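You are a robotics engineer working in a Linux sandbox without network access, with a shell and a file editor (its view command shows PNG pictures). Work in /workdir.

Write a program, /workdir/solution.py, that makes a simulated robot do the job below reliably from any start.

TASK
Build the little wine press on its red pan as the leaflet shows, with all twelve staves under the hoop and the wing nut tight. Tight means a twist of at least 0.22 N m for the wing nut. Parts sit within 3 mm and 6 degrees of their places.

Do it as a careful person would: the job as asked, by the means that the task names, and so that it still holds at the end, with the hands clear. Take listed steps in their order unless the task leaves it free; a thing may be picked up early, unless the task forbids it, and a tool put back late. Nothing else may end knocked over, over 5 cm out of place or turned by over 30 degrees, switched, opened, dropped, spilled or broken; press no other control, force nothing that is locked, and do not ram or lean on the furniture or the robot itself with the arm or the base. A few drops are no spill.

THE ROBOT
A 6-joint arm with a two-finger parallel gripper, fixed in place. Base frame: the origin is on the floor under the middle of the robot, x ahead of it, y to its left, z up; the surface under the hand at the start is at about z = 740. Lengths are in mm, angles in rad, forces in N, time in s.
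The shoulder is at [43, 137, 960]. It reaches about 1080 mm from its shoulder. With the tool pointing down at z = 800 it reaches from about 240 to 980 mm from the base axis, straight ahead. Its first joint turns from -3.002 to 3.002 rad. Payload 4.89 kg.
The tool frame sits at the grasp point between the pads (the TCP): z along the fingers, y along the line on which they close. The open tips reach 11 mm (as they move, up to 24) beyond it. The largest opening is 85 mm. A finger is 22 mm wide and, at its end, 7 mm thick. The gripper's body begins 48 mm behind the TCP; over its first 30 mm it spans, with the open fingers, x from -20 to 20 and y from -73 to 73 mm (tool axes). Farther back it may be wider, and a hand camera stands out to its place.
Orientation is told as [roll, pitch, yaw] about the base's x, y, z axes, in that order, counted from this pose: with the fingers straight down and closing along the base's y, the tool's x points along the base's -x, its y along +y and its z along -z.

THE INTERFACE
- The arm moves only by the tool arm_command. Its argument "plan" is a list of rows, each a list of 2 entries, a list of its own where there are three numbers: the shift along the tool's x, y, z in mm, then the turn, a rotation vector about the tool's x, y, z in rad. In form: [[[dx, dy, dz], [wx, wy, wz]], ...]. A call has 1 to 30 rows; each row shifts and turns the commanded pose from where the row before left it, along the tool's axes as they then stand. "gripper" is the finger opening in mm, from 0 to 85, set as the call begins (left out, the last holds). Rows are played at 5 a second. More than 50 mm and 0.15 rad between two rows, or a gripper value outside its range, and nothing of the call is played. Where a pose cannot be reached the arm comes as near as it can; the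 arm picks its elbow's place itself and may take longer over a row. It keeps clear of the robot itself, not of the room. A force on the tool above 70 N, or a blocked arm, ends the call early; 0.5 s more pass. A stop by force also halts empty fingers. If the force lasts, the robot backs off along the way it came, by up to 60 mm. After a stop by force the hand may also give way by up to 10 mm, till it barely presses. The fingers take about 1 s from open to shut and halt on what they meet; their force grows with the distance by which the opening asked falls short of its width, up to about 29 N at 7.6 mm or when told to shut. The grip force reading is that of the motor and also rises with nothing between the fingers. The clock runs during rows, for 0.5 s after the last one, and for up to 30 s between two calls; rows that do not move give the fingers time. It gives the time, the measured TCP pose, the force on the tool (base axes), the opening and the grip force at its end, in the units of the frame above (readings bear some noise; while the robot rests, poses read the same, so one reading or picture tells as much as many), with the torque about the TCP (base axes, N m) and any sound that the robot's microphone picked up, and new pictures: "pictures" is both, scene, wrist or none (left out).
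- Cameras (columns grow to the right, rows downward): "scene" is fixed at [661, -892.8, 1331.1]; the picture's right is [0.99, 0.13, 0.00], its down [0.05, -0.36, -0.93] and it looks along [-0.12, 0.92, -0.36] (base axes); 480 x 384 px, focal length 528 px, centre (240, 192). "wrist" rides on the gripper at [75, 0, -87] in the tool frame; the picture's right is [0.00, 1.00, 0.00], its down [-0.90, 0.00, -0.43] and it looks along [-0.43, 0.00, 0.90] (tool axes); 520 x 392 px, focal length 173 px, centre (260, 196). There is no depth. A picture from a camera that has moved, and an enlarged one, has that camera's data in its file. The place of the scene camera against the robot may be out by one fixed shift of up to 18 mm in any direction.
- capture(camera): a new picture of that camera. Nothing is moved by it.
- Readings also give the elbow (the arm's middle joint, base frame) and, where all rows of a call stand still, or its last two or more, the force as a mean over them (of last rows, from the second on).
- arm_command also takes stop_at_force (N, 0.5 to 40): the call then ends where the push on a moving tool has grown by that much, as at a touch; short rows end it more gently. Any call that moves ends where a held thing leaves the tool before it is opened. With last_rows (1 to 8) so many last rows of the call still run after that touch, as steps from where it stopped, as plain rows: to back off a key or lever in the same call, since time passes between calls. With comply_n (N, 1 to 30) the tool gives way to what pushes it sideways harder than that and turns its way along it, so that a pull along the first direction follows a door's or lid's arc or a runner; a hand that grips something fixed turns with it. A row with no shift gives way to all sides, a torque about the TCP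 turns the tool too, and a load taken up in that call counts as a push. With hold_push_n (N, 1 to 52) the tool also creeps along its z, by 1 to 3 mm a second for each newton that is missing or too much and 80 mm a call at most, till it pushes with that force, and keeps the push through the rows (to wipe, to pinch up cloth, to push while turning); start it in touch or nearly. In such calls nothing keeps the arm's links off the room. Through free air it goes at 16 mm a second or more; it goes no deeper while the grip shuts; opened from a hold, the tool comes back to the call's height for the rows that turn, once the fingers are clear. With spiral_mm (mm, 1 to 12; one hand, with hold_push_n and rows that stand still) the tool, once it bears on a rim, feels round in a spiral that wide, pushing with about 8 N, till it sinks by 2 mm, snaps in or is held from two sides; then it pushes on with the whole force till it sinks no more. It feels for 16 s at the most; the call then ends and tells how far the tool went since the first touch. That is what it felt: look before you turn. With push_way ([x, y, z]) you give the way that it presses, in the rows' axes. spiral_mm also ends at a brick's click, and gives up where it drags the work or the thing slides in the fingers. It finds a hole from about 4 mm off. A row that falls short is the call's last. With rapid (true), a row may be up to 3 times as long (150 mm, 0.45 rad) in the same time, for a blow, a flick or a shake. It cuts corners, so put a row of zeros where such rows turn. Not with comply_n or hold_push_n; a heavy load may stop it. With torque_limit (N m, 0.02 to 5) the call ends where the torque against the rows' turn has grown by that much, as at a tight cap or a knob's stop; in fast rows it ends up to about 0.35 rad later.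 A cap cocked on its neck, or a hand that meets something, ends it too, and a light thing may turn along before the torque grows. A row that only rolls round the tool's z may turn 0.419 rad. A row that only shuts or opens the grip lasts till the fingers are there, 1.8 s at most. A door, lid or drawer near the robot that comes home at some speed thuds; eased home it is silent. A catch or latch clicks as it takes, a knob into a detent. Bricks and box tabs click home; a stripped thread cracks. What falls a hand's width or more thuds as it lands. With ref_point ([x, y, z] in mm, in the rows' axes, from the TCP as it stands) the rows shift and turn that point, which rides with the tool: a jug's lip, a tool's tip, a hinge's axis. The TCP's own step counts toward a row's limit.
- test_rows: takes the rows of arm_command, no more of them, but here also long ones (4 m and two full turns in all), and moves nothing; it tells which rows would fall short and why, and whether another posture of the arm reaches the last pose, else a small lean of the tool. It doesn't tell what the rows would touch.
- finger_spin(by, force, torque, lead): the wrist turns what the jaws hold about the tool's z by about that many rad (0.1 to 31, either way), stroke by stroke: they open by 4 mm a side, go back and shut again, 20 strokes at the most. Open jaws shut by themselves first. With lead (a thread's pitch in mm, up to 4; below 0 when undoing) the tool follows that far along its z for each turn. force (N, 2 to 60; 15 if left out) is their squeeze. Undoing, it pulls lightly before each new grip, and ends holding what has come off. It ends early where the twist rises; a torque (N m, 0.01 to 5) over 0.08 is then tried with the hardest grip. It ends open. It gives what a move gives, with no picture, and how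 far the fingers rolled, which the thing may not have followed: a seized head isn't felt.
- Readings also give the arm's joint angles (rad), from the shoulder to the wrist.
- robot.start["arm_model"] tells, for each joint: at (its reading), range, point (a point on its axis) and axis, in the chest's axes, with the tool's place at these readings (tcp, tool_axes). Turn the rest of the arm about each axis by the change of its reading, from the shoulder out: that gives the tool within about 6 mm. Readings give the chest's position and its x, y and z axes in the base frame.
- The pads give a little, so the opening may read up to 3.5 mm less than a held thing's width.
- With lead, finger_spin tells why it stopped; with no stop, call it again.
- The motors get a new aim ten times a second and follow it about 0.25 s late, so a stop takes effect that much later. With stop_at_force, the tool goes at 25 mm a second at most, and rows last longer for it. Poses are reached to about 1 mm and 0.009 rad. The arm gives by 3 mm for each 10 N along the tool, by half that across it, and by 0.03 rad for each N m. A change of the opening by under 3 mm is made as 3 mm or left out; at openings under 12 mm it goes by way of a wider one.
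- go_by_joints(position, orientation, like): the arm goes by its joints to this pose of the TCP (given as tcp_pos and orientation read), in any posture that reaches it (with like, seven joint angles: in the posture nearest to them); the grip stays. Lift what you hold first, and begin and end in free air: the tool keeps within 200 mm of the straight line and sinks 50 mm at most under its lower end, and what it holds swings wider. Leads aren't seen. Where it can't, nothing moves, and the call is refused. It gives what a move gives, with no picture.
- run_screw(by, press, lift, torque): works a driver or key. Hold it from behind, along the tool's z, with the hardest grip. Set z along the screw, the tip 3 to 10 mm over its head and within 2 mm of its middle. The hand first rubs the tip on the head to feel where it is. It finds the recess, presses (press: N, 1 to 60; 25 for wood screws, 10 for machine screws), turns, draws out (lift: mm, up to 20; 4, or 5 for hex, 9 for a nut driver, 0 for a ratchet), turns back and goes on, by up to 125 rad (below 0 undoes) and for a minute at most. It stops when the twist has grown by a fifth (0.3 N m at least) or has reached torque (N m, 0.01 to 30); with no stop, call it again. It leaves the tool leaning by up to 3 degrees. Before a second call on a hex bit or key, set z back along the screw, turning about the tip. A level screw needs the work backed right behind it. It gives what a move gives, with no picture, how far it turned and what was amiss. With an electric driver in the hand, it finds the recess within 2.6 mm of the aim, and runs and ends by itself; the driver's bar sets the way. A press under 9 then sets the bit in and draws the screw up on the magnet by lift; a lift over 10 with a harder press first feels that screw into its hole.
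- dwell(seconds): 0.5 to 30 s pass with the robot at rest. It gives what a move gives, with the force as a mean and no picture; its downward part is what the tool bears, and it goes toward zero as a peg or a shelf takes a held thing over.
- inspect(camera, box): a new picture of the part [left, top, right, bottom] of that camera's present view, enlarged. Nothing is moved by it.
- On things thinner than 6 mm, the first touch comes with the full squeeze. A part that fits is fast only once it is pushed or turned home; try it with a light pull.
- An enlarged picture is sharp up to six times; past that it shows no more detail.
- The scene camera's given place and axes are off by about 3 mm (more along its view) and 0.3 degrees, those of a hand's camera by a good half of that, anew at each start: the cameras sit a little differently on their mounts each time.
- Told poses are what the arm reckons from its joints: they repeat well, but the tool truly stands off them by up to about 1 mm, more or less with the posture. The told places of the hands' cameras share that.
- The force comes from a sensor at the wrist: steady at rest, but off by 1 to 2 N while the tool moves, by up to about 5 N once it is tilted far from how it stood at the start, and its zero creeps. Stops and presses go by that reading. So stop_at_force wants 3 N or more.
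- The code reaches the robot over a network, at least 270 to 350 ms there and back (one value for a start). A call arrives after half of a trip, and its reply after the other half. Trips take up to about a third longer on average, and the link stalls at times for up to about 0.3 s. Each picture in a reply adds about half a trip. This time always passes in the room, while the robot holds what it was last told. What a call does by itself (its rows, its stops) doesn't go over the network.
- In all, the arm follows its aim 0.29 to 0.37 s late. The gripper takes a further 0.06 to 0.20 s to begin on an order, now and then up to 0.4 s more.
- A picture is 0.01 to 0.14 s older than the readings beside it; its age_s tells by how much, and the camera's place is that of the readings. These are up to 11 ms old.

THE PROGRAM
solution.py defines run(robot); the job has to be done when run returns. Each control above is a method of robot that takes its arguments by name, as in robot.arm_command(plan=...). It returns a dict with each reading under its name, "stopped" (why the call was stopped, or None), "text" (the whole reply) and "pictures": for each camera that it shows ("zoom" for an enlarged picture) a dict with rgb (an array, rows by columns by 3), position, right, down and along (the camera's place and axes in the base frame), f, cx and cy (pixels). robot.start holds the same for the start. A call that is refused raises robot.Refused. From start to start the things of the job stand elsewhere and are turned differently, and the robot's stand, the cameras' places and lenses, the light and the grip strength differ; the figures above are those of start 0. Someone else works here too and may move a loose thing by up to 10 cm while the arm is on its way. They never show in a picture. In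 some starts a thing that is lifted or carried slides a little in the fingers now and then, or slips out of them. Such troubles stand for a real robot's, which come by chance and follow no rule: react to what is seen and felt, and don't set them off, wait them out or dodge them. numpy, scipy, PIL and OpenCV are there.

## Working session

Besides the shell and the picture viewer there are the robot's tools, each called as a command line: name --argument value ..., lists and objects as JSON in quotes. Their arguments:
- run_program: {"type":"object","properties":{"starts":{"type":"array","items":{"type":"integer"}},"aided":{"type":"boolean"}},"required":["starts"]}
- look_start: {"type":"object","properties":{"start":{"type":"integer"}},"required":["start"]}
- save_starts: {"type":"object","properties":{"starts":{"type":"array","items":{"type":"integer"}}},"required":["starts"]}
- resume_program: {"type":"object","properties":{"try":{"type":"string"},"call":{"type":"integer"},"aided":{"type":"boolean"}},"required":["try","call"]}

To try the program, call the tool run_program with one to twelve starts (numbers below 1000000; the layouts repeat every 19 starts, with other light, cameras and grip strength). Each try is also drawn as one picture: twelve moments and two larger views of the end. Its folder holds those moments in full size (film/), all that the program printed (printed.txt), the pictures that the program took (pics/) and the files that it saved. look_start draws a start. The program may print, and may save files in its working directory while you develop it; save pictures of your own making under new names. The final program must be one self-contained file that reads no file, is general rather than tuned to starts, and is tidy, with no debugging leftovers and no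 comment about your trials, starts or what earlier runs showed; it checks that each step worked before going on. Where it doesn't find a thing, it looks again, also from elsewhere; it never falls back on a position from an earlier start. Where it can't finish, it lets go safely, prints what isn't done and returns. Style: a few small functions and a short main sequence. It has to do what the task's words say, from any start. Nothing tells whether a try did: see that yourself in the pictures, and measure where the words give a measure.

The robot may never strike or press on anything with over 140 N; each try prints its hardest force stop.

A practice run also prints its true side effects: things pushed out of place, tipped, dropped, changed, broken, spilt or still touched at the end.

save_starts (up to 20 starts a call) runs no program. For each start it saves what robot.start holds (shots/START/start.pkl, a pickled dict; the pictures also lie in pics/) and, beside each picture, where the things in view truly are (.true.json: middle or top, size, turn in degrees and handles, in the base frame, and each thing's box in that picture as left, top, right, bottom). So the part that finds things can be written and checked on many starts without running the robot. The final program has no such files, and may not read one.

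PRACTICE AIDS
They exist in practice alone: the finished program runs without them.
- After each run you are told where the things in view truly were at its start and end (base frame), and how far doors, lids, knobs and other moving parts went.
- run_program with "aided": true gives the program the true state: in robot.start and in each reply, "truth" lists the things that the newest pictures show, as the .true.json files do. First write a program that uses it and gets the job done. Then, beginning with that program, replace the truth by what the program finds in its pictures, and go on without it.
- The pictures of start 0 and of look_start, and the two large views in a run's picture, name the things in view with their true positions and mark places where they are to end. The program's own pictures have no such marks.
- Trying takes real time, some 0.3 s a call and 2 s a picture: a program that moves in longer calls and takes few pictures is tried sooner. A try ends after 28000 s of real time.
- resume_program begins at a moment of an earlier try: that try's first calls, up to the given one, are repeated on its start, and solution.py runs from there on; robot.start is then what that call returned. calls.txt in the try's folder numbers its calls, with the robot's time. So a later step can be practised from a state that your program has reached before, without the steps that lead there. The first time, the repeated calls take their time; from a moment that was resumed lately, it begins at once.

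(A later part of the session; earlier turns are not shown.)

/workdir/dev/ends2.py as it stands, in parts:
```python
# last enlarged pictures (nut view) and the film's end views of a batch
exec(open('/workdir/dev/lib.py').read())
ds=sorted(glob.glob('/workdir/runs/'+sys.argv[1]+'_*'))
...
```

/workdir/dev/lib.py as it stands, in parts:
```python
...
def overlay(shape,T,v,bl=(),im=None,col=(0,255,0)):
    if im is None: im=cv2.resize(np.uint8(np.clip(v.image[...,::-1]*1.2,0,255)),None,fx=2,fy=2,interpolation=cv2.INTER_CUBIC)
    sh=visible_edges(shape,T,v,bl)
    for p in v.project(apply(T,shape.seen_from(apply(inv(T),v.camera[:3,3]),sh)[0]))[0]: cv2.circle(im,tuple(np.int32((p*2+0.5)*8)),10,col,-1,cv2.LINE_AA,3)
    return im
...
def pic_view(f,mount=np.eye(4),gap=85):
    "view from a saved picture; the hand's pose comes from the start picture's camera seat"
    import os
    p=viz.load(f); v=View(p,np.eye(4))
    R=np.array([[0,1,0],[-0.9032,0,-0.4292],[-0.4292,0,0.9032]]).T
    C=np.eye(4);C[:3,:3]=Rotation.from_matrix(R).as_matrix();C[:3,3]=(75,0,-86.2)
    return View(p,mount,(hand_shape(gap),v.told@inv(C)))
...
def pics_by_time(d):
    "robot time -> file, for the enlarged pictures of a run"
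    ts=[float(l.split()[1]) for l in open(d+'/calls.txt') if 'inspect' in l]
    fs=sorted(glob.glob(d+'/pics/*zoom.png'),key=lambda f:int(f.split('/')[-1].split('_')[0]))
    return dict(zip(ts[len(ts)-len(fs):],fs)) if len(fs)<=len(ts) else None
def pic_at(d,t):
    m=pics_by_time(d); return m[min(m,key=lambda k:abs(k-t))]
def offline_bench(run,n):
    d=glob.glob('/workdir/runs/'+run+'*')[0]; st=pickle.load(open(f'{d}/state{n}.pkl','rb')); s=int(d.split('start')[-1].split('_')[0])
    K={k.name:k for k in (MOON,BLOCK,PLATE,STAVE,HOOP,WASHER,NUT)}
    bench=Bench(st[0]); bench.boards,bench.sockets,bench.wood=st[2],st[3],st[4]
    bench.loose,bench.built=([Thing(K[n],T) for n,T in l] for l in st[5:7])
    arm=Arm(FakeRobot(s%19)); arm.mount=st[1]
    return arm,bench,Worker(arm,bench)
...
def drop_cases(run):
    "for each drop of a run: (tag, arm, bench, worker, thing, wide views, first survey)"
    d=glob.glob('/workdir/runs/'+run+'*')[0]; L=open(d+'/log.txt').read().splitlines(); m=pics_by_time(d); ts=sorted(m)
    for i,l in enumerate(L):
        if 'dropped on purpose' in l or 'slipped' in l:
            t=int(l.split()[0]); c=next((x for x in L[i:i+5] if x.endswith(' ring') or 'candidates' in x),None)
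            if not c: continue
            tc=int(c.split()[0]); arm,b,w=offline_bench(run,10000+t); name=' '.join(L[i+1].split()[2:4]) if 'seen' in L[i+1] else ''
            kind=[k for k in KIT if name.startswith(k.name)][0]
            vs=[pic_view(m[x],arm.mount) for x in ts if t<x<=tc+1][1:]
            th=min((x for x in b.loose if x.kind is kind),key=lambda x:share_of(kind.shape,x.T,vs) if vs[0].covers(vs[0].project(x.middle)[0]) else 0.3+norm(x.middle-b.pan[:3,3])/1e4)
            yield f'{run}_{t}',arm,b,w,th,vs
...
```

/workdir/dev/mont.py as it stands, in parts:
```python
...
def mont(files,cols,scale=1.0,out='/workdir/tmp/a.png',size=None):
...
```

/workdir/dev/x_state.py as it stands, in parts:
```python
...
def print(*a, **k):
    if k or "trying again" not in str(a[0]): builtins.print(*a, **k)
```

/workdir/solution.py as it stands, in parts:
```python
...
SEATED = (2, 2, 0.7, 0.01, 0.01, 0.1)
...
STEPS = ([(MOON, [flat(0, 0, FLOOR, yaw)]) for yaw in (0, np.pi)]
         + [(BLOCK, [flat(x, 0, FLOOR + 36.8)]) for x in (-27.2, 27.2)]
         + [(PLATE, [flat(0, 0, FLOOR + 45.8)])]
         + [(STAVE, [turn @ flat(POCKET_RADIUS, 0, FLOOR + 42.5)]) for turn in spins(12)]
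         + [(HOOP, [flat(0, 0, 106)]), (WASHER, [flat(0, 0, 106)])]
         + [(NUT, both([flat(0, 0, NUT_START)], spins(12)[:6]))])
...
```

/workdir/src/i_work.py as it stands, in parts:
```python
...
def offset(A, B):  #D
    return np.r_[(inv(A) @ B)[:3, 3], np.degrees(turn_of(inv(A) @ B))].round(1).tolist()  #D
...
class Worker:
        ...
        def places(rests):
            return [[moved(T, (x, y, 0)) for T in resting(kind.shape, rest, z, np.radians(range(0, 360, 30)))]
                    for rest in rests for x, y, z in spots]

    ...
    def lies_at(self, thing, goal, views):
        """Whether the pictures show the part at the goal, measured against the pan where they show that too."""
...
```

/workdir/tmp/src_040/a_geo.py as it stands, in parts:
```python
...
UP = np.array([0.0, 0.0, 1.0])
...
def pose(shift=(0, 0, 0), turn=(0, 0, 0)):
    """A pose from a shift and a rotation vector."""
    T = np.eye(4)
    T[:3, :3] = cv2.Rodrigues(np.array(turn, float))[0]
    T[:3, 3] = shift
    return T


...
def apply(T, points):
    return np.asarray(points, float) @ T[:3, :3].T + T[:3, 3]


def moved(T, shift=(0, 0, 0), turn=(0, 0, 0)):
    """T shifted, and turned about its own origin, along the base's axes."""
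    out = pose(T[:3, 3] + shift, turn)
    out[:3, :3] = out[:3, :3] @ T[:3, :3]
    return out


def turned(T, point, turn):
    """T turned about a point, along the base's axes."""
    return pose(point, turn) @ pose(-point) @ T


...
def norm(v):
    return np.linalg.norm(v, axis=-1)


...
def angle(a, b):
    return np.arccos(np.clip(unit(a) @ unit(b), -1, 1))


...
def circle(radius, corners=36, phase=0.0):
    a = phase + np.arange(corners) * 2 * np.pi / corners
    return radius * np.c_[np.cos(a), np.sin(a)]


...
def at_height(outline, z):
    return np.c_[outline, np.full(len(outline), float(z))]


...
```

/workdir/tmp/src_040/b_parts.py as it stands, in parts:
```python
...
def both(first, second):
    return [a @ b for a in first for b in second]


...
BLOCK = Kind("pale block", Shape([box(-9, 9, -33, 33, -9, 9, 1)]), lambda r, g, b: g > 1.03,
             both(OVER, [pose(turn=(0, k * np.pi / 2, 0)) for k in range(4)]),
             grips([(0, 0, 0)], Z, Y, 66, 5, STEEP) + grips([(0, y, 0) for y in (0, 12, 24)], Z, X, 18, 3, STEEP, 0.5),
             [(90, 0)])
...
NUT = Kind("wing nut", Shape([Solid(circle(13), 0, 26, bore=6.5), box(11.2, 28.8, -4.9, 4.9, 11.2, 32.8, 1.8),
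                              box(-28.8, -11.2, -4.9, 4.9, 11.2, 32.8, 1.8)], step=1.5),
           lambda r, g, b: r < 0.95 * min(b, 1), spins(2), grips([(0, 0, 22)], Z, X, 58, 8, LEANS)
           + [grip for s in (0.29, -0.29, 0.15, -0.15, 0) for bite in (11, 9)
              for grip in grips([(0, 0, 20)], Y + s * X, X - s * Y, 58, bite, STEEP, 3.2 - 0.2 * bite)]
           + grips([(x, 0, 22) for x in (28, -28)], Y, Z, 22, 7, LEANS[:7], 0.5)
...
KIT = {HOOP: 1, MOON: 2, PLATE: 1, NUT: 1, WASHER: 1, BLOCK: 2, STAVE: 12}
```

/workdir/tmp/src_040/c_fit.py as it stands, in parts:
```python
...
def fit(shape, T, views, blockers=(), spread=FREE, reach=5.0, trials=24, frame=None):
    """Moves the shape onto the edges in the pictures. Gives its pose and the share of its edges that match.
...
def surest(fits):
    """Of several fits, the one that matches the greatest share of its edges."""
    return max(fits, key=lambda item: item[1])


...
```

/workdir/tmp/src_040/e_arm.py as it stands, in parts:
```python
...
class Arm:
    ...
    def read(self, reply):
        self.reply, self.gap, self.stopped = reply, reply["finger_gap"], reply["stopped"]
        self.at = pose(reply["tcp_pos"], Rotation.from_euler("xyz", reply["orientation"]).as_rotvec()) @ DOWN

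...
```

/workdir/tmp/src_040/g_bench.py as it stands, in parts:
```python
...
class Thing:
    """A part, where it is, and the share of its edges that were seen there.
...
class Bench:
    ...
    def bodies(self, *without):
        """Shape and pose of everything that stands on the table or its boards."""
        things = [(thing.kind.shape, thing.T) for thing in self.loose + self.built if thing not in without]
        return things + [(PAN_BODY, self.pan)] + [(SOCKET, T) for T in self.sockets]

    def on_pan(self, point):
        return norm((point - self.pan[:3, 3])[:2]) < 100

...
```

```bash
cd /workdir && nproc && cat > dev/t_lies.py <<'EOF'
exec(open('/workdir/dev/lib.py').read())
import multiprocessing as mp,os
def one(d):
    global say
    out=[];step=0;run=d.split('/')[-1];m=pics_by_time(d);ts=sorted(m);gap=85;rec=[]
    say=lambda arm,*a: rec.append(a)
    for l in open(d+'/log.txt'):
        w_=l.split()
        if '== step' in l: step=int(w_[-1])
        if len(w_)>2 and w_[1]=='grip': gap=float(w_[2])+6.5
        if len(w_)>2 and w_[1]=='lies':
            t=float(w_[0]);old=[float(w_[2])]+eval(l[l.index('['):])
            if 4<step<17 and step%4 and old[0]>0.55 and norm(old[1:4])<2: continue
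            arm,b,w=offline_bench(run,step);kind,places=STEPS[step]
            t0=min(ts,key=lambda k:abs(k-t));v=pic_view(m[t0],arm.mount,round(min(gap,85)))
            b.loose=[x for x in b.loose if not b.on_pan(x.middle)]
            goals=both(both([b.pan],places),kind.twins)
            if kind is NUT: goal=max(goals,key=lambda g:fit(kind.shape,g,[v],b.bodies(),SEATED,3)[1])
            else: goal=goals[0]
            th=Thing(kind,goal);b.loose.append(th);rec.clear()
            ok=w.lies_at(th,goal,[v]);r=[rec[-1]];ok2=None
            if not ok:
                th.T=goal;ok2=w.lies_at(th,goal,[v,pic_view(m[ts[ts.index(t0)+1]],arm.mount,85)]);r.append(rec[-1])
            false=0
            if kind is BLOCK:
                v2=[v]
                for s in at_height(circle(3.6,6),0):
                    g=moved(goal,s);th.T=g;false+=w.lies_at(th,g,v2)
            out.append((run,t,kind.name,old,ok,ok2,r,false))
    return out
ds=[os.path.dirname(f) for f in sorted(glob.glob('/workdir/runs/03[5-9]*/log.txt'))]
with mp.Pool(4) as p: R=sum(p.map(one,ds,1),[])
for k in KIT:
    X=[r for r in R if r[2]==k.name];o=np.array([norm(r[3][1:4]) for r in X]);n=np.array([norm(r[6][0][2][:3]) for r in X]);sh=np.array([r[6][0][4] for r in X])
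    print(k.name,len(X),'old',np.percentile(o,[50,90,100]).round(1),'new',np.percentile(n,[50,90,100]).round(1),'pan share',np.percentile(sh,[0,10,50]).round(2),'false',sum(r[7] for r in X))
for r in R:
    if not r[4] or r[3][0]<0.55 or norm(r[3][1:4])>2.3: print(r[0],r[1],r[2],r[3][:4],r[4],r[5],[(round(float(x[1]),2),x[2][:3],x[2][5],round(float(x[4]),2)) for x in r[6]])
EOF
time python3 dev/t_lies.py
```

```text
2
hoop 25 old [0.6 1.  2.2] new [0.7 1.1 2.4] pan share [0.58 0.67 0.7 ] false 0
half-moon board 66 old [1.1 1.5 2.7] new [1.2 1.5 2.5] pan share [0.83 0.92 0.94] false 0
red plate 32 old [0.7 0.8 1.1] new [0.5 0.8 1.2] pan share [0.8  0.86 0.89] false 0
wing nut 26 old [0.3 1.4 2.5] new [0.2 1.3 2.5] pan share [0.53 0.61 0.74] false 0
brass washer 23 old [0.4 0.9 1.3] new [0.4 0.8 0.9] pan share [0.72 0.74 0.78] false 0
pale block 63 old [0.7 1.2 1.7] new [0.6 1.2 1.9] pan share [0.79 0.89 0.93] false 75
oak stave 98 old [0.8 4.5 5. ] new [0.9 1.7 3.7] pan share [0.42 0.49 0.76] false 0
035_start127 399.0 pale block [0.42, 0.8, -0.5, 0.4] True None [(0.58, [1.4, -0.4, 0.1], -0.0, 0.92)]
035_start131 482.0 red plate [0.54, -0.5, -0.6, 0.1] False False [(0.55, [0.3, -0.7, -0.1], -0.2, 0.9), (0.54, [0.6, 0.2, -0.2], 0.5, 0.87)]
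035_start131 734.0 oak stave [0.65, -4.4, 0.5, -0.1] False False [(0.4, [1.9, -0.4, -0.0], -2.9, 0.52), (0.64, [3.4, 0.0, -0.3], 0.9, 0.73)]
035_start131 776.0 oak stave [0.77, -3.9, 0.6, -0.1] False False [(0.76, [3.7, -0.5, -0.1], 0.6, 0.51), (0.75, [3.7, 0.1, -0.5], 0.4, 0.71)]
035_start131 816.0 oak stave [0.7, -4.9, 1.0, -0.1] False False [(0.25, [1.9, -0.8, -0.1], -3.6, 0.46), (0.33, [1.4, -0.5, -0.3], -1.3, 0.71)]
035_start131 880.0 oak stave [0.66, -4.3, 0.9, -0.1] False False [(0.25, [1.9, -0.8, -0.1], -3.5, 0.45), (0.27, [0.6, -0.3, -0.2], 1.0, 0.71)]
035_start131 925.0 oak stave [0.72, -4.9, 0.1, -0.2] False False [(0.21, [0.7, -0.5, -0.0], -0.2, 0.47), (0.22, [-0.8, 0.2, -0.2], 2.9, 0.71)]
035_start131 968.0 oak stave [0.66, 4.4, -1.1, -0.0] False False [(0.18, [-1.7, -0.6, -0.0], 1.9, 0.42), (0.31, [1.3, -0.4, -0.3], 1.2, 0.71)]
035_start131 1012.0 oak stave [0.69, -4.7, -0.1, -0.2] False False [(0.49, [3.3, -0.3, -0.0], -3.4, 0.47), (0.3, [1.0, 0.2, -0.3], 1.1, 0.72)]
035_start131 1054.0 oak stave [0.72, -4.7, 0.9, -0.2] False False [(0.53, [3.1, -0.9, -0.1], -4.1, 0.46), (0.63, [3.8, -0.5, -0.3], -0.1, 0.72)]
035_start131 1097.0 oak stave [0.79, -4.7, 0.1, -0.2] False False [(0.16, [-1.2, -0.6, -0.0], 3.2, 0.42), (0.23, [-0.4, 0.1, -0.1], 3.8, 0.69)]
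035_start131 1145.0 oak stave [0.62, -4.2, 0.5, -0.0] False False [(0.52, [3.2, -0.4, -0.0], -4.1, 0.5), (0.66, [4.0, 0.0, -0.5], 0.5, 0.73)]
035_start131 1286.0 oak stave [0.78, -4.8, 0.8, -0.2] False False [(0.16, [-1.4, -1.0, -0.0], 2.0, 0.44), (0.58, [3.8, -0.4, -0.3], 0.2, 0.71)]
035_start131 1333.0 oak stave [0.74, -4.7, 0.8, -0.2] False False [(0.41, [2.4, -0.9, -0.1], -5.2, 0.47), (0.28, [0.7, -0.4, -0.2], 0.7, 0.73)]
035_start131 1376.0 oak stave [0.7, -4.5, 0.1, -0.2] False False [(0.53, [3.0, -0.3, -0.0], -3.4, 0.45), (0.64, [3.8, 0.1, -0.3], 0.6, 0.71)]
035_start131 5636.0 wing nut [0.65, 1.3, -2.1, 0.2] True None [(0.65, [-1.3, 2.1, 0.2], 2.4, 0.55)]
035_start131 5663.0 wing nut [0.68, 1.2, -2.1, 0.2] True None [(0.68, [-1.2, 2.1, 0.2], 2.0, 0.54)]
036_start141 246.0 pale block [0.41, 0.2, -0.6, 0.1] True None [(0.59, [1.9, -0.3, 0.3], 0.2, 0.87)]
038_start145 533.0 oak stave [0.6, -0.7, -4.9, 0.0] True None [(0.88, [-0.5, 0.5, -0.5], -0.2, 0.77)]
038_start152 292.0 half-moon board [0.47, 0.7, 2.4, 1.0] False False [(0.49, [0.6, 2.3, 0.7], 0.2, 0.92), (0.49, [0.9, 2.3, 0.7], 0.1, 0.89)]
real	0m19.616s
user	0m37.583s
sys	0m0.490s
```

```bash
cd /workdir && awk '$1>=640 && $1<=830' runs/035_start131/log.txt | cut -c1-170; grep -E "== step|Stop|tight" runs/035_start131/log.txt | tr '\n' ';' | cut -c1-600; python3 - <<'EOF'
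exec(open('/workdir/dev/lib.py').read())
L=[('035_start131',734),('035_start131',776),('035_start131',482),('038_start152',292),('035_start127',399),('036_start141',246),('035_start126',327),('038_start145',312)]
mont([pic_at('/workdir/runs/'+r,t) for r,t in L],4,0.6)
EOF
```

```text
 648 candidates [(0.56, 0.3, [344.0, 677.0, 743.0]), (0.4, 0.06, [449.0, 664.0, 747.0])]
 656 seen oak stave 0.64 [2.9, 0.1, 0.1, -0.1, 0.3, -0.1]
 656 MISHAP the fingers find no room round it
 665 seen oak stave 0.8 [0.2, 0.2, 0.2, -0.0, -0.0, 0.1]
 665 plan True 0.32 width 12 tilts [0, 0]
 669 last 0.86 [-0.0, 0.1, -0.0, 0.0, -0.0, 0.1]
 675 grip 12.0 [0.3, -0.1, -0.3, -0.0, 0.2, 0.1]
 681 held 0.57 0.71 gap 12.0 [-0.1, 0.0, 1.2, -0.0, -0.1, 0.0]
 681 guide 0.73 [-0.1, 0.0, -0.3, -0.0, 0.0, 0.1]
 687 down [-0.1, 0.07, 28.52] [0.3, -0.3, 0.1] True
 691 push [1.3, -0.63, 15.42] [3.5, 1.5, 2.6] None
 701 spiral [9.4, -3.03, 13.22] [1.2, 2.0, 6.4] None
 704 held 0.5 0.68 gap 12.0 [-2.0, -0.3, 0.6, -0.2, -0.7, -0.0]
 704 guide 0.71 [-0.4, -0.2, -0.1, -0.0, 0.0, 0.0]
 711 down [0.92, 1.0, 11.35] [3.2, 1.6, 0.9] True
 714 push [0.92, 1.0, 10.95] [2.6, 1.4, 6.7] None
 730 spiral [5.42, 1.4, -4.15] [1.2, 0.7, 1.5] stopped in row 12: it sank and bears again, or is 
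 734 lies 0.65 [-4.4, 0.5, -0.1, 0.0, -0.3, 1.9]
 737 seen oak stave 0.73 [0.2, 0.1, -0.0, 0.7, -0.5, -2.4]
 737 plan True 0.58 width 12 tilts [1, 0]
 741 last 0.82 [1.7, -0.7, -0.9, -0.9, -2.8, -0.1]
 741 plan True 0.6 width 12 tilts [4, 0]
 743 last 0.83 [0.1, -0.1, -0.3, -0.1, -0.2, 0.5]
 750 grip 12.0 [0.4, 0.5, 0.3, -0.1, 0.1, 0.0]
 754 held 0.64 0.71 gap 12.0 [-0.1, -0.1, -0.0, 0.0, -0.1, -0.0]
 754 guide 0.72 [-0.1, 0.0, -0.2, -0.0, 0.0, 0.0]
 761 down [1.04, 0.28, 13.45] [1.3, 0.8, 0.7] True
 764 push [0.84, 0.18, 13.35] [3.1, 0.2, 6.9] None
 772 spiral [4.44, -0.22, -0.75] [1.3, 0.5, 0.8] stopped in row 12: it sank and bears again, or is 
 776 lies 0.77 [-3.9, 0.6, -0.1, -0.0, -0.2, 1.1]
 779 seen oak stave 0.74 [0.4, -0.3, -0.0, 0.7, -0.4, -0.3]
 779 plan True 0.58 width 12 tilts [1, 0]
 783 last 0.83 [1.6, -0.7, -0.8, -1.1, -2.5, -0.5]
 789 grip 12.0 [-0.0, 0.2, -0.2, 0.2, 0.1, -0.1]
 794 held 0.65 0.77 gap 12.0 [-0.1, -0.1, 0.3, -0.1, -0.1, 0.0]
 794 guide 0.71 [-0.2, -0.2, -0.4, -0.0, 0.0, 0.1]
 801 down [1.07, 0.62, 13.53] [1.1, 0.6, 1.1] True
 804 push [0.87, 0.42, 13.43] [1.4, 0.6, 9.2] None
 812 spiral [4.27, 0.52, -0.97] [1.0, 0.6, 1.9] stopped in row 12: it sank and bears again, or is 
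 816 lies 0.7 [-4.9, 1.0, -0.1, -0.0, -0.3, -1.4]
 819 seen oak stave 0.72 [0.4, 0.1, -0.0, 0.8, -0.6, 1.2]
 819 plan True 0.58 width 12 tilts [1, 0]
 823 last 0.83 [1.8, -0.6, -0.9, -0.7, -3.1, 0.5]
 823 plan True 0.61 width 12 tilts [4, 0]
 825 last 0.82 [0.1, -0.0, -0.2, -0.1, -0.1, -0.1]
  43 == step 0; 281 == step 1; 327 == step 2; 400 == step 3; 450 == step 4; 513 == step 5; 549 == step 6; 583 == step 7;1376 == step 8;1520 == step 9;1566 == step 10;1609 == step 11;1719 == step 12;2003 == step 13;3913 == step 14;4056 == step 15;4103 == step 16;4274 == step 17;4340 == step 18;5391 == step 19;
```

View /workdir/tmp/a.png

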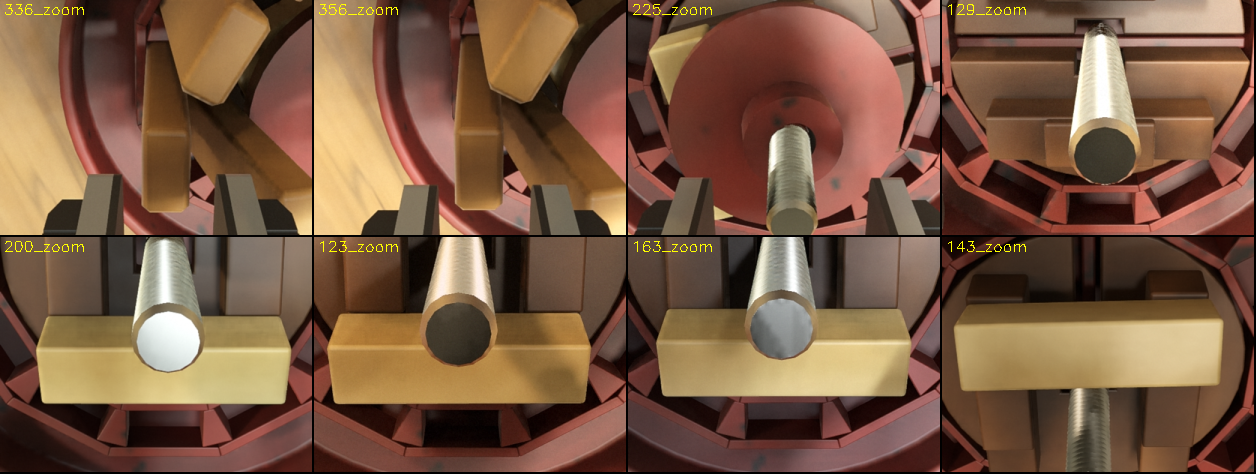

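```bash
cd /workdir && cat > tmp/t_ov.py <<'EOF'
exec(open('/workdir/dev/lib.py').read())
L=[('035_start131',482,4,36),('038_start152',292,1,78),('035_start127',399,3,72),('036_start141',246,2,72),('035_start126',327,3,72),('038_start145',312,2,72)]
ims=[]
for r,t,step,gap in L:
    st=0
    for l in open(f'/workdir/runs/{r}/log.txt'):
        if '== step' in l: st=int(l.split()[-1])
        if l.split()[0]==str(t) and 'lies' in l: step=st;break
    arm,b,w=offline_bench(r,step);kind,places=STEPS[step];goal=b.pan@places[0]
    v=pic_view(pic_at('/workdir/runs/'+r,t),arm.mount,gap)
    for spread,reach,trials in ((SEATED,3,24),(SEATED,3,100),((2,2,1.5,.02,.02,.1),3,24),((2,2,1.5,.02,.02,.1),4,100),((3,3,3,.05,.05,.1),5,200)):
        T,s=fit(kind.shape,goal,[v],b.bodies(),spread,reach,trials); print(r,kind.name,spread,reach,trials,round(s,2),offset(goal,T))
        if spread is SEATED and trials==24: ims.append(cv2.resize(overlay(kind.shape,T,v,b.bodies()),None,fx=.42,fy=.42,interpolation=cv2.INTER_AREA))
cv2.imwrite('tmp/a.png',np.vstack([np.hstack(ims[:3]),np.hstack(ims[3:])]))
EOF
python3 tmp/t_ov.py
```

```text
035_start131 red plate (2, 2, 0.7, 0.01, 0.01, 0.1) 3 24 0.55 [0.5, -0.7, 0.1, 0.2, -0.5, -0.3]
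035_start131 red plate (2, 2, 0.7, 0.01, 0.01, 0.1) 3 100 0.55 [0.5, -0.7, 0.1, 0.1, -0.5, -0.5]
035_start131 red plate (2, 2, 1.5, 0.02, 0.02, 0.1) 3 24 0.67 [0.6, -0.5, -0.6, -0.1, -2.8, 0.1]
035_start131 red plate (2, 2, 1.5, 0.02, 0.02, 0.1) 4 100 0.67 [0.6, -0.5, -0.6, -0.2, -2.9, 0.0]
035_start131 red plate (3, 3, 3, 0.05, 0.05, 0.1) 5 200 0.84 [1.0, -0.4, -1.3, 0.1, -5.4, 0.0]
038_start152 half-moon board (2, 2, 0.7, 0.01, 0.01, 0.1) 3 24 0.49 [0.7, 2.5, 1.0, -0.0, 0.0, 0.2]
038_start152 half-moon board (2, 2, 0.7, 0.01, 0.01, 0.1) 3 100 0.48 [0.7, 2.4, 1.0, -0.1, 0.0, 0.2]
038_start152 half-moon board (2, 2, 1.5, 0.02, 0.02, 0.1) 3 24 0.56 [0.5, 1.5, 3.5, -0.6, 0.2, -0.1]
038_start152 half-moon board (2, 2, 1.5, 0.02, 0.02, 0.1) 4 100 0.56 [0.5, 1.5, 3.4, -0.6, 0.1, -0.1]
038_start152 half-moon board (3, 3, 3, 0.05, 0.05, 0.1) 5 200 0.85 [0.6, -1.4, 7.1, -9.3, 0.2, 0.1]
035_start127 pale block (2, 2, 0.7, 0.01, 0.01, 0.1) 3 24 0.58 [1.7, -0.4, 0.3, -0.0, 0.1, -0.0]
035_start127 pale block (2, 2, 0.7, 0.01, 0.01, 0.1) 3 100 0.58 [1.7, -0.4, 0.3, -0.0, 0.1, -0.0]
035_start127 pale block (2, 2, 1.5, 0.02, 0.02, 0.1) 3 24 0.6 [1.4, -0.5, 0.9, -0.1, 0.3, -0.1]
035_start127 pale block (2, 2, 1.5, 0.02, 0.02, 0.1) 4 100 0.6 [1.4, -0.5, 0.9, -0.1, 0.3, -0.1]
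035_start127 pale block (3, 3, 3, 0.05, 0.05, 0.1) 5 200 0.68 [0.1, -0.5, 2.6, 0.1, 5.9, 0.1]
036_start141 pale block (2, 2, 0.7, 0.01, 0.01, 0.1) 3 24 0.59 [2.5, -0.7, 0.3, -0.0, 0.1, 0.2]
036_start141 pale block (2, 2, 0.7, 0.01, 0.01, 0.1) 3 100 0.59 [2.5, -0.7, 0.3, -0.0, 0.1, 0.2]
036_start141 pale block (2, 2, 1.5, 0.02, 0.02, 0.1) 3 24 0.61 [2.2, -0.7, 1.0, 0.0, 0.4, 0.3]
036_start141 pale block (2, 2, 1.5, 0.02, 0.02, 0.1) 4 100 0.61 [2.2, -0.7, 1.1, 0.0, 0.4, 0.3]
036_start141 pale block (3, 3, 3, 0.05, 0.05, 0.1) 5 200 0.68 [1.8, -0.8, 1.7, 0.3, 2.7, 0.4]
035_start126 pale block (2, 2, 0.7, 0.01, 0.01, 0.1) 3 24 0.59 [1.5, 0.4, 0.3, 0.0, 0.1, 0.1]
035_start126 pale block (2, 2, 0.7, 0.01, 0.01, 0.1) 3 100 0.59 [1.5, 0.5, 0.3, 0.0, 0.1, 0.1]
035_start126 pale block (2, 2, 1.5, 0.02, 0.02, 0.1) 3 24 0.61 [1.2, 0.4, 0.9, 0.1, 0.4, 0.1]
035_start126 pale block (2, 2, 1.5, 0.02, 0.02, 0.1) 4 100 0.61 [1.2, 0.5, 0.9, 0.1, 0.4, 0.1]
035_start126 pale block (3, 3, 3, 0.05, 0.05, 0.1) 5 200 0.67 [0.1, 0.4, 2.5, 0.2, 5.7, 0.0]
038_start145 pale block (2, 2, 0.7, 0.01, 0.01, 0.1) 3 24 0.57 [0.4, 0.3, 0.1, -0.0, -0.1, 1.5]
038_start145 pale block (2, 2, 0.7, 0.01, 0.01, 0.1) 3 100 0.57 [0.4, 0.3, 0.1, -0.0, -0.1, 1.5]
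038_start145 pale block (2, 2, 1.5, 0.02, 0.02, 0.1) 3 24 0.58 [0.1, 0.3, 0.5, -0.1, -0.2, 1.4]
038_start145 pale block (2, 2, 1.5, 0.02, 0.02, 0.1) 4 100 0.58 [0.1, 0.3, 0.5, -0.1, -0.2, 1.4]
038_start145 pale block (3, 3, 3, 0.05, 0.05, 0.1) 5 200 0.64 [0.1, 0.4, 0.7, -0.1, -4.7, 1.7]
```

View /workdir/tmp/a.png

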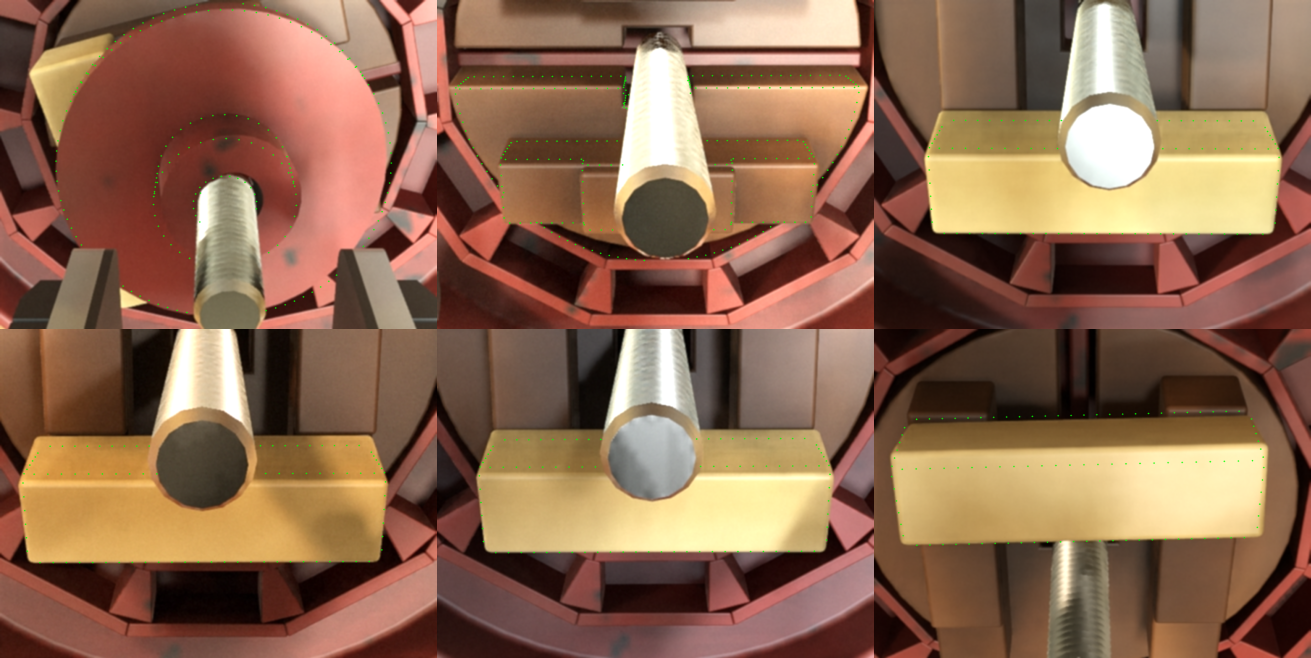

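```bash
cd /workdir && cat > dev/t_block.py <<'EOF'
exec(open('/workdir/dev/lib.py').read())
import os
for f in sorted(glob.glob('/workdir/runs/03[3-9]*/log.txt')):
    d=os.path.dirname(f);run=d.split('/')[-1];step=0;L=open(f).read().splitlines()
    for i,l in enumerate(L):
        w_=l.split()
        if '== step' in l: step=int(w_[-1])
        if len(w_)>2 and w_[1]=='grip': gap=float(w_[2])+6.5
        if len(w_)>2 and w_[1]=='lies' and step in (2,3,4) and float(w_[2])<0.78:
            arm,b,w=offline_bench(run,step);kind,places=STEPS[step];goal=b.pan@places[0]
            v=pic_view(pic_at(d,float(w_[0])),arm.mount,round(min(gap,85)))
            T,s=surest(fit(kind.shape,goal@pose((0,0,abs(r)*9),(0,r,0)),[v],b.bodies(),(3,3,2,.1,.1,.1),3,60) for r in (0,.12,-.12,.25,-.25,.4,-.4))
            print(run,'step',step,l[:60],'-> free',round(s,2),offset(goal,T))
            if s>float(w_[2])+0.1:
                for x in L[i-5:i]:
                    if x.split()[1] in('held','down','push','spiral','plan'): print('         ',x[:110])
EOF
python3 dev/t_block.py
```

```text
035_start126 step 3  327 lies 0.59 [1.5, 0.5, 0.3, 0.0, 0.1, 0.1] -> free 0.92 [-0.1, 0.5, 2.3, -0.1, 14.6, -0.2]
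           317 held 0.69 0.79 gap 66.0 [-0.2, 0.1, 2.3, -0.0, 0.1, -0.0]
           323 down [-0.24, 0.19, 2.13] [-0.2, 0.1, 1.3] True
035_start126 step 4  432 lies 0.63 [0.0, 0.6, 0.5, 0.1, -0.3, -0.2] -> free 0.87 [0.4, 0.7, 2.7, 0.0, -3.5, 0.5]
           422 held 0.82 0.86 gap 29.9 [0.5, 0.0, 0.1, -0.0, 0.1, 0.0]
           428 down [0.08, 0.09, 2.47] [-0.1, -0.2, -1.6] True
035_start127 step 3  399 lies 0.42 [0.8, -0.5, 0.4, -0.0, 0.1, 3.2] -> free 0.9 [0.1, -0.5, 2.4, 0.1, 14.5, 0.1]
           388 held 0.75 0.85 gap 66.1 [-0.0, 0.2, 1.3, -0.0, 0.1, -0.0]
           395 down [-1.09, 0.2, 2.52] [0.4, -1.4, 0.7] True
035_start128 step 3  354 lies 0.61 [-0.3, 0.3, 0.2, 0.0, 0.0, 0.4] -> free 0.9 [0.0, 0.4, 1.3, 0.3, 12.3, 0.1]
           343 held 0.74 0.86 gap 66.1 [-0.1, -0.0, -0.3, 0.0, -0.0, -0.0]
           350 down [-0.13, -0.2, 4.34] [0.5, 0.5, 1.7] True
035_start130 step 4  339 lies 0.61 [-0.6, 0.6, 0.1, 0.4, 0.1, -0.3] -> free 0.88 [-1.8, 0.1, -1.3, 0.1, 5.9, 0.4]
           329 held 0.83 0.85 gap 30.0 [-0.2, 0.3, -0.2, -0.1, -0.0, 0.0]
           335 down [0.69, 0.3, 0.13] [-0.3, 0.4, -1.7] True
035_start131 step 4  482 lies 0.54 [-0.5, -0.6, 0.1, -0.4, -0.3, -0.3] -> free 0.85 [1.0, -0.4, -1.2, 0.0, -5.8, -0.0]
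           472 held 0.79 0.8 gap 27.6 [0.2, -0.1, 0.3, 0.1, 0.0, 0.0]
           478 down [-0.01, 0.69, -0.07] [0.4, 0.5, -1.7] True
035_start131 step 4  513 lies 0.57 [-0.5, -0.5, 0.1, -0.5, -0.4, 0.7] -> free 0.85 [0.9, -0.4, -1.2, 0.1, -5.7, 0.1]
           503 held 0.8 0.8 gap 27.6 [0.1, -0.1, 0.1, -0.0, 0.0, 0.0]
           509 down [-0.15, 0.44, -0.12] [0.8, 0.0, -1.8] True
036_start141 step 3  246 lies 0.41 [0.2, -0.6, 0.1, -0.0, -0.0, -0.1] -> free 0.9 [1.0, -0.8, 2.3, -0.0, 14.6, 0.2]
           235 held 0.8 0.86 gap 66.1 [0.0, 0.0, -0.2, 0.0, -0.0, -0.0]
           242 down [-0.16, -1.21, 4.31] [0.1, 0.2, 0.7] True
038_start145 step 2  312 lies 0.56 [0.6, 0.3, 0.1, -0.0, -0.1, 1.5] -> free 0.91 [-0.7, 0.5, 2.0, -0.5, -13.2, 1.1]
           301 held 0.76 0.81 gap 65.9 [-0.2, 0.0, -0.3, -0.0, -0.0, 0.0]
           308 down [0.99, -0.63, 3.55] [-1.0, -0.2, 1.3] True
```

```bash
cd /workdir && cat > dev/t_tilt.py <<'EOF'
exec(open('/workdir/dev/lib.py').read())
import multiprocessing as mp,os
def one(d):
    out=[];step=0;run=d.split('/')[-1];gap=85;down=None;L=open(d+'/log.txt').read().splitlines()
    for i,l in enumerate(L):
        w_=l.split()
        if '== step' in l: step=int(w_[-1])
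        if len(w_)>2 and w_[1]=='grip': gap=float(w_[2])+6.5
        if len(w_)>2 and w_[1] in('down','push','spiral'): down=(w_[1],eval(l[l.index('['):l.index(']')+1])[2])
        if len(w_)>2 and w_[1]=='lies':
            arm,b,w=offline_bench(run,step);kind,places=STEPS[step]
            v=pic_view(pic_at(d,float(w_[0])),arm.mount,round(min(gap,85)))
            b.loose=[x for x in b.loose if not b.on_pan(x.middle)]
            goals=both([b.pan],places)
            T0,s0,goal=max(((*fit(kind.shape,g,[v],b.bodies(),SEATED,3),g) for g in goals),key=lambda x:x[1])
            tips=at_height(np.vstack([(0,0),circle(min(0.25,6/kind.shape.radius*1.4),4)]),0)
            mid=apply(goal,kind.shape.middle)
            T,s=surest(fit(kind.shape,turned(moved(goal,(0,0,2)),mid,goal[:3,:3]@t),[v],b.bodies(),(3,3,2,.1,.1,.1),4,40) for t in tips)
            out.append((run,int(w_[0]),kind.name,float(w_[2]),s0,s,np.degrees(angle(T[:3,2],UP)),offset(goal,T),down,'== step' in ''.join(L[i+1:i+2]) or step==19 and 'turn' in ''.join(L[i+1:i+2])))
    return out
ds=[os.path.dirname(f) for f in sorted(glob.glob('/workdir/runs/03[5-9]*/log.txt'))]
with mp.Pool(2) as p: R=sum(p.map(one,ds,1),[])
pickle.dump(R,open('/workdir/tmp/tilt.pkl','wb'))
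for k in KIT:
    X=[r for r in R if r[2]==k.name]
    g=np.array([r[5]-r[4] for r in X]);t=np.array([r[6] for r in X]);z=np.array([r[8][1] for r in X])
    print(k.name,len(X),'gain',np.percentile(g,[50,90,97,100]).round(2),'tilt',np.percentile(t,[50,90,97,100]).round(1),'touch z',np.percentile(z,[0,5,50,90,97,100]).round(1))
for r in R:
    if (r[5]-r[4]>0.08 or r[6]>4 or r[8][1]>2.5) and not (r[0]=='035_start131' and r[2]=='oak stave'): print(r[0],r[1],r[2],r[3],round(r[4],2),round(r[5],2),round(r[6],1),r[7],r[8],'ACCEPTED' if r[9] else '')
EOF
time python3 dev/t_tilt.py
```

```text
hoop 25 gain [0.   0.01 0.01 0.02] tilt [0.1 0.2 0.3 0.3] touch z [-0.7 -0.6 -0.1  0.4  0.5  0.7]
half-moon board 66 gain [0.03 0.06 0.08 0.36] tilt [ 0.5  1.3  1.6 10. ] touch z [-2.6 -2.3 -1.2 -0.1  0.7  3.5]
red plate 32 gain [-0.    0.21  0.28  0.3 ] tilt [0.2 3.1 6.  6. ] touch z [-1.  -0.9  0.   0.5  3.   3.2]
wing nut 26 gain [0.01 0.1  0.21 0.23] tilt [0.2 2.9 5.4 5.7] touch z [-0.7 -0.6  0.1  1.9  3.4  3.7]
brass washer 23 gain [-0.01 -0.01 -0.   -0.  ] tilt [0.5 0.7 0.8 0.9] touch z [-1.4 -1.3 -0.4  0.1  0.3  0.4]
pale block 63 gain [-0.    0.03  0.32  0.34] tilt [ 0.6  5.2 14.4 14.6] touch z [-2.  -1.3 -0.3  3.3  3.9  4.3]
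oak stave 350 gain [-0.01  0.01  0.22  0.63] tilt [ 1.5  2.1  4.6 10.4] touch z [-4.2 -2.1 -0.9  0.5  1.5  3.7]
035_start126 327 pale block 0.59 0.59 0.92 14.5 [-0.1, 0.5, 2.3, -0.1, 14.5, -0.2] ('down', 2.13) ACCEPTED
035_start126 432 red plate 0.63 0.63 0.87 3.4 [0.4, 0.7, 2.8, 0.0, -3.4, 0.6] ('down', 2.47) ACCEPTED
035_start127 399 pale block 0.42 0.58 0.9 14.4 [0.1, -0.5, 2.3, 0.1, 14.4, 0.1] ('down', 2.52) 
035_start128 354 pale block 0.61 0.61 0.9 13.6 [0.3, 0.4, 1.7, 0.1, 13.6, 0.2] ('down', 4.34) ACCEPTED
035_start128 459 red plate 0.86 0.86 0.85 0.2 [0.6, 1.1, 0.1, -0.0, -0.2, -0.3] ('down', 3.18) ACCEPTED
035_start129 383 pale block 0.94 0.94 0.93 0.5 [-0.5, -1.5, 0.7, -0.3, 0.4, 0.0] ('down', 3.21) ACCEPTED
035_start130 139 half-moon board 0.77 0.77 0.86 0.1 [-0.0, -0.5, -1.7, -0.0, 0.1, -0.1] ('down', -2.17) ACCEPTED
035_start130 339 red plate 0.61 0.62 0.86 6.0 [-1.9, 0.0, -1.1, 0.0, 6.0, 0.4] ('down', 0.13) ACCEPTED
035_start131 482 red plate 0.54 0.55 0.85 6.0 [1.0, -0.5, -1.0, -0.1, -6.0, -0.0] ('down', -0.07) 
035_start131 513 red plate 0.57 0.58 0.85 5.8 [0.9, -0.4, -1.1, -0.0, -5.8, 0.2] ('down', -0.12) ACCEPTED
035_start131 5636 wing nut 0.65 0.65 0.88 5.7 [0.3, -0.2, 1.9, -3.9, -4.2, 0.1] ('down', 3.68) 
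035_start131 5663 wing nut 0.68 0.68 0.89 5.2 [0.2, -0.0, 1.7, -3.7, -3.8, -0.1] ('down', 2.89) 
035_start131 5687 wing nut 0.69 0.69 0.88 5.3 [0.0, -0.3, 1.7, -3.9, -3.6, -0.7] ('down', 3.28) 
036_start133 196 half-moon board 0.83 0.83 0.86 0.7 [0.0, 1.4, -0.9, -0.6, -0.4, -0.1] ('push', 2.9) ACCEPTED
036_start135 207 pale block 0.85 0.86 0.87 5.5 [0.2, -0.6, 0.2, 0.1, 5.5, -0.0] ('down', -0.24) ACCEPTED
036_start135 241 pale block 0.85 0.86 0.88 0.1 [1.0, 0.8, 0.9, 0.1, -0.0, 1.7] ('down', 3.43) ACCEPTED
036_start137 346 pale block 0.94 0.94 0.92 1.9 [-0.2, 0.6, 1.3, -1.9, -0.0, 0.1] ('down', 3.03) ACCEPTED
036_start141 214 pale block 0.88 0.88 0.9 5.2 [0.7, 0.1, 0.6, 0.5, 5.2, 0.4] ('down', 0.59) ACCEPTED
036_start141 246 pale block 0.41 0.59 0.91 14.6 [1.0, -0.8, 2.2, -0.1, 14.6, 0.2] ('down', 4.31) 
036_start142 204 pale block 0.89 0.89 0.89 0.4 [-0.9, -0.6, 0.2, -0.4, -0.2, 0.1] ('down', 3.79) ACCEPTED
038_start145 312 pale block 0.56 0.57 0.91 13.0 [-0.6, 0.5, 1.9, -0.4, -13.0, 1.1] ('down', 3.55) ACCEPTED
038_start145 381 red plate 0.88 0.88 0.89 0.1 [-0.5, 0.3, 1.1, 0.0, -0.1, -0.4] ('down', 3.02) ACCEPTED
038_start147 294 pale block 0.9 0.89 0.91 4.3 [-0.3, -0.0, 0.5, -0.0, 4.3, 0.1] ('down', -1.26) ACCEPTED
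038_start150 291 pale block 0.9 0.9 0.91 0.4 [0.4, 0.2, 0.7, -0.0, 0.4, 0.4] ('down', 2.78) ACCEPTED
038_start151 517 oak stave 0.77 0.78 0.78 10.4 [-0.1, 0.2, 1.9, 10.4, 0.4, -2.0] ('push', -1.39) ACCEPTED
038_start152 292 half-moon board 0.47 0.49 0.85 10.0 [0.6, -1.6, 7.4, -10.0, 0.2, 0.1] ('push', 3.5) 
038_start152 356 pale block 0.86 0.86 0.87 4.4 [-0.5, -0.7, 0.3, -0.0, 4.4, 0.2] ('down', 3.28) ACCEPTED
038_start153 312 pale block 0.89 0.89 0.89 0.8 [-0.1, 0.2, 0.4, -0.4, -0.7, 0.1] ('down', 3.67) ACCEPTED
038_start154 204 pale block 0.87 0.87 0.89 5.2 [-0.6, -0.5, -0.1, 0.0, 5.2, -0.2] ('down', -1.17) ACCEPTED
038_start154 237 pale block 0.9 0.9 0.91 0.5 [1.1, -0.7, 0.1, -0.4, -0.2, -0.8] ('down', 3.17) ACCEPTED
038_start154 1113 oak stave 0.88 0.88 0.87 1.0 [-0.6, 0.7, 1.3, -1.0, 0.0, 0.4] ('down', 3.74) ACCEPTED
039_start154 304 pale block 0.87 0.87 0.88 5.2 [-0.4, -0.6, 0.1, 0.4, 5.2, 0.3] ('down', -1.07) ACCEPTED
real	0m31.694s
user	1m0.812s
sys	0m0.527s
```

```bash
cd /workdir && awk '$1>=255 && $1<=340' runs/035_start130/log.txt | cut -c1-130 | grep -E "step|drop|MISHAP|lies|down|grip"; echo; awk '$1>=390 && $1<=515' runs/035_start131/log.txt | cut -c1-130 | grep -E "step|drop|MISHAP|lies|down|grip"; echo; for f in runs/0{2[2-9],3[0-4],36}*/log.txt; do grep -q "on purpose" $f || grep -H -B2 "slipped" $f | cut -c1-120 | awk 'NR%4!=0' | sed 's/runs\///; s/\/log.txt//' | awk '{printf "%s | ", substr($0,1,48)} /slipped/{print ""}'; done; ls -d runs/0{2[2-9],3[0-4],36}* | wc -l
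```

```text
 291 == step 4
 322 grip 30.0 [0.2, 0.0, -0.4, -0.0, 0.0, 0.1]
 335 down [0.69, 0.3, 0.13] [-0.3, 0.4, -1.7] True
 339 lies 0.61 [-0.6, 0.6, 0.1, 0.4, 0.1, -0.3]
 339 == step 5

 400 == step 3
 427 grip 65.9 [-0.1, -0.2, 0.2, 0.0, 0.0, -0.2]
 446 down [-0.56, 0.3, -1.39] [0.9, -0.1, 1.6] True
 450 lies 0.9 [-1.0, -0.2, 0.0, 0.0, -0.0, -0.2]
 450 == step 4
 466 grip 27.6 [0.1, 0.3, -0.1, 0.0, 0.1, -0.1]
 478 down [-0.01, 0.69, -0.07] [0.4, 0.5, -1.7] True
 482 lies 0.54 [-0.5, -0.6, 0.1, -0.4, -0.3, -0.3]
 497 grip 27.6 [0.1, -0.5, -0.0, -0.0, 0.1, -0.0]
 509 down [-0.15, 0.44, -0.12] [0.8, 0.0, -1.8] True
 513 lies 0.57 [-0.5, -0.5, 0.1, -0.5, -0.4, 0.7]
 513 == step 5

031_start117- 799 last 0.89 [0.0, -0.0, -0.3, -0 | 031_start117- 806 grip 29.6 [0.5, 0.1, -1.0, 0.1 | 031_start117: 809 MISHAP the part slipped out of | 
031_start118- 153 last 0.85 [-0.0, 0.2, 0.6, -0. | 031_start118- 159 grip 72.0 [-0.3, 0.9, -0.5, -0 | 031_start118: 163 MISHAP the part slipped out of | 
031_start118- 198 last 0.82 [-0.5, -0.5, -0.0, - | 031_start118- 204 grip 72.0 [0.4, 0.2, -0.1, -0. | 031_start118: 207 MISHAP the part slipped out of | 
031_start119- 696 last 0.79 [0.1, 0.0, -0.2, -0. | 031_start119- 702 grip 12.0 [0.2, 0.0, -0.5, -0. | 031_start119: 706 MISHAP the part slipped out of | 
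031_start120- 185 last 0.81 [-0.2, -0.2, 0.3, 0. | 031_start120- 190 grip 66.1 [0.6, -0.4, -0.1, 0. | 031_start120: 196 MISHAP the part slipped out of | 
031_start120- 494 last 0.8 [-0.1, 0.0, -0.2, -0. | 031_start120- 500 grip 12.1 [-0.3, 0.5, -0.4, -0 | 031_start120: 505 MISHAP the part slipped out of | 
031_start121- 824 last 0.89 [-0.1, 0.1, -0.4, -0 | 031_start121- 830 grip 19.2 [-0.1, 0.5, -2.1, -0 | 031_start121: 831 MISHAP the part slipped out of | 
032_start118- 113 last 0.87 [-0.3, -0.0, 0.3, -0 | 032_start118- 119 grip 21.9 [-0.2, 0.4, -0.3, -0 | 032_start118: 122 MISHAP the part slipped out of | 
036_start132- 734 last 0.91 [0.1, -0.0, 0.0, -0. | 036_start132- 740 grip 19.5 [-0.1, -0.1, -1.8, 0 | 036_start132: 741 MISHAP the part slipped out of | 
036_start133- 786 last 0.86 [-0.0, 0.1, 0.0, -0. | 036_start133- 793 grip 12.0 [0.4, -0.3, -0.6, -0 | 036_start133: 801 MISHAP the part slipped out of | 
036_start134- 739 last 0.92 [0.1, 0.2, 0.0, -0.0 | 036_start134- 746 grip 19.2 [-0.1, -0.5, -1.8, 0 | 036_start134: 749 MISHAP the part slipped out of | 
036_start136- 731 last 0.81 [0.2, 0.1, 0.0, -0.0 | 036_start136- 737 grip 12.0 [0.1, -0.1, 0.4, 0.1 | 036_start136: 741 MISHAP the part slipped out of | 
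036_start137- 146 last 0.85 [-0.1, 0.3, 0.0, -0. | 036_start137- 153 grip 72.0 [-0.3, -0.4, -0.6, 0 | 036_start137: 156 MISHAP the part slipped out of | 
69grep: runs/02[2-9]*/log.txt: No such file or directory
grep: runs/02[2-9]*/log.txt: No such file or directory
```

```bash
cd /workdir && awk '$1>=100 && $1<=340' runs/035_start130/log.txt | cut -c1-130 | grep -E "step|drop|MISHAP|lies|down|plan"; awk '$1>=280 && $1<=490' runs/035_start131/log.txt | cut -c1-130 | grep -E "step|drop|MISHAP|lies|down|plan"; python3 - <<'EOF'
exec(open('/workdir/dev/lib.py').read())
L=[('035_start130',291),('035_start130',329),('035_start130',339),('035_start130',366),('035_start131',450),('035_start131',472),('035_start131',482),('035_start131',485)]
mont([pic_at('/workdir/runs/'+r,t) for r,t in L],4,0.62)
EOF
```

```text
 112 plan True 0.4 width 72 tilts [10, 10]
 135 down [0.01, -0.42, -2.17] [0.0, 0.0, 1.1] True
 139 lies 0.77 [-0.0, -0.8, -0.9, -0.0, -0.0, -0.0]
 139 == step 1
 152 plan True 0.52 width 72 tilts [10, 10]
 178 down [0.18, -0.28, -0.35] [-0.1, 0.5, 1.2] True
 182 lies 0.86 [-0.2, 0.4, -0.9, 0.2, -0.1, -0.1]
 182 == step 2
 188 plan True 0.5 width 66 tilts [10, 10]
 215 down [0.99, -0.19, -0.61] [-0.1, -0.2, 1.0] True
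 219 lies 0.9 [0.4, 1.3, -0.2, 0.0, 0.0, -0.3]
 219 == step 3
 231 plan True 0.71 width 66 tilts [10, 10]
 251 MISHAP dropped on purpose
 291 == step 4
 312 plan True 0.06 width 30 tilts [0, 0]
 335 down [0.69, 0.3, 0.13] [-0.3, 0.4, -1.7] True
 339 lies 0.61 [-0.6, 0.6, 0.1, 0.4, 0.1, -0.3]
 339 == step 5
 281 lies 0.81 [0.7, 0.3, -0.8, 0.1, 0.0, 0.5]
 281 == step 1
 293 plan True 0.69 width 72 tilts [9, 10]
 323 down [-0.07, -0.42, -0.08] [0.7, 0.2, 1.2] True
 327 lies 0.87 [-0.2, 0.2, -0.8, 0.1, -0.1, -0.3]
 327 == step 2
 332 plan True 0.45 width 66 tilts [10, 10]
 352 MISHAP dropped on purpose
 400 == step 3
 417 plan True 0.5 width 66 tilts [10, 10]
 446 down [-0.56, 0.3, -1.39] [0.9, -0.1, 1.6] True
 450 lies 0.9 [-1.0, -0.2, 0.0, 0.0, -0.0, -0.2]
 450 == step 4
 455 plan True 0.25 width 30 tilts [0, 0]
 478 down [-0.01, 0.69, -0.07] [0.4, 0.5, -1.7] True
 482 lies 0.54 [-0.5, -0.6, 0.1, -0.4, -0.3, -0.3]
 486 plan True 0.56 width 30 tilts [5, 0]
```

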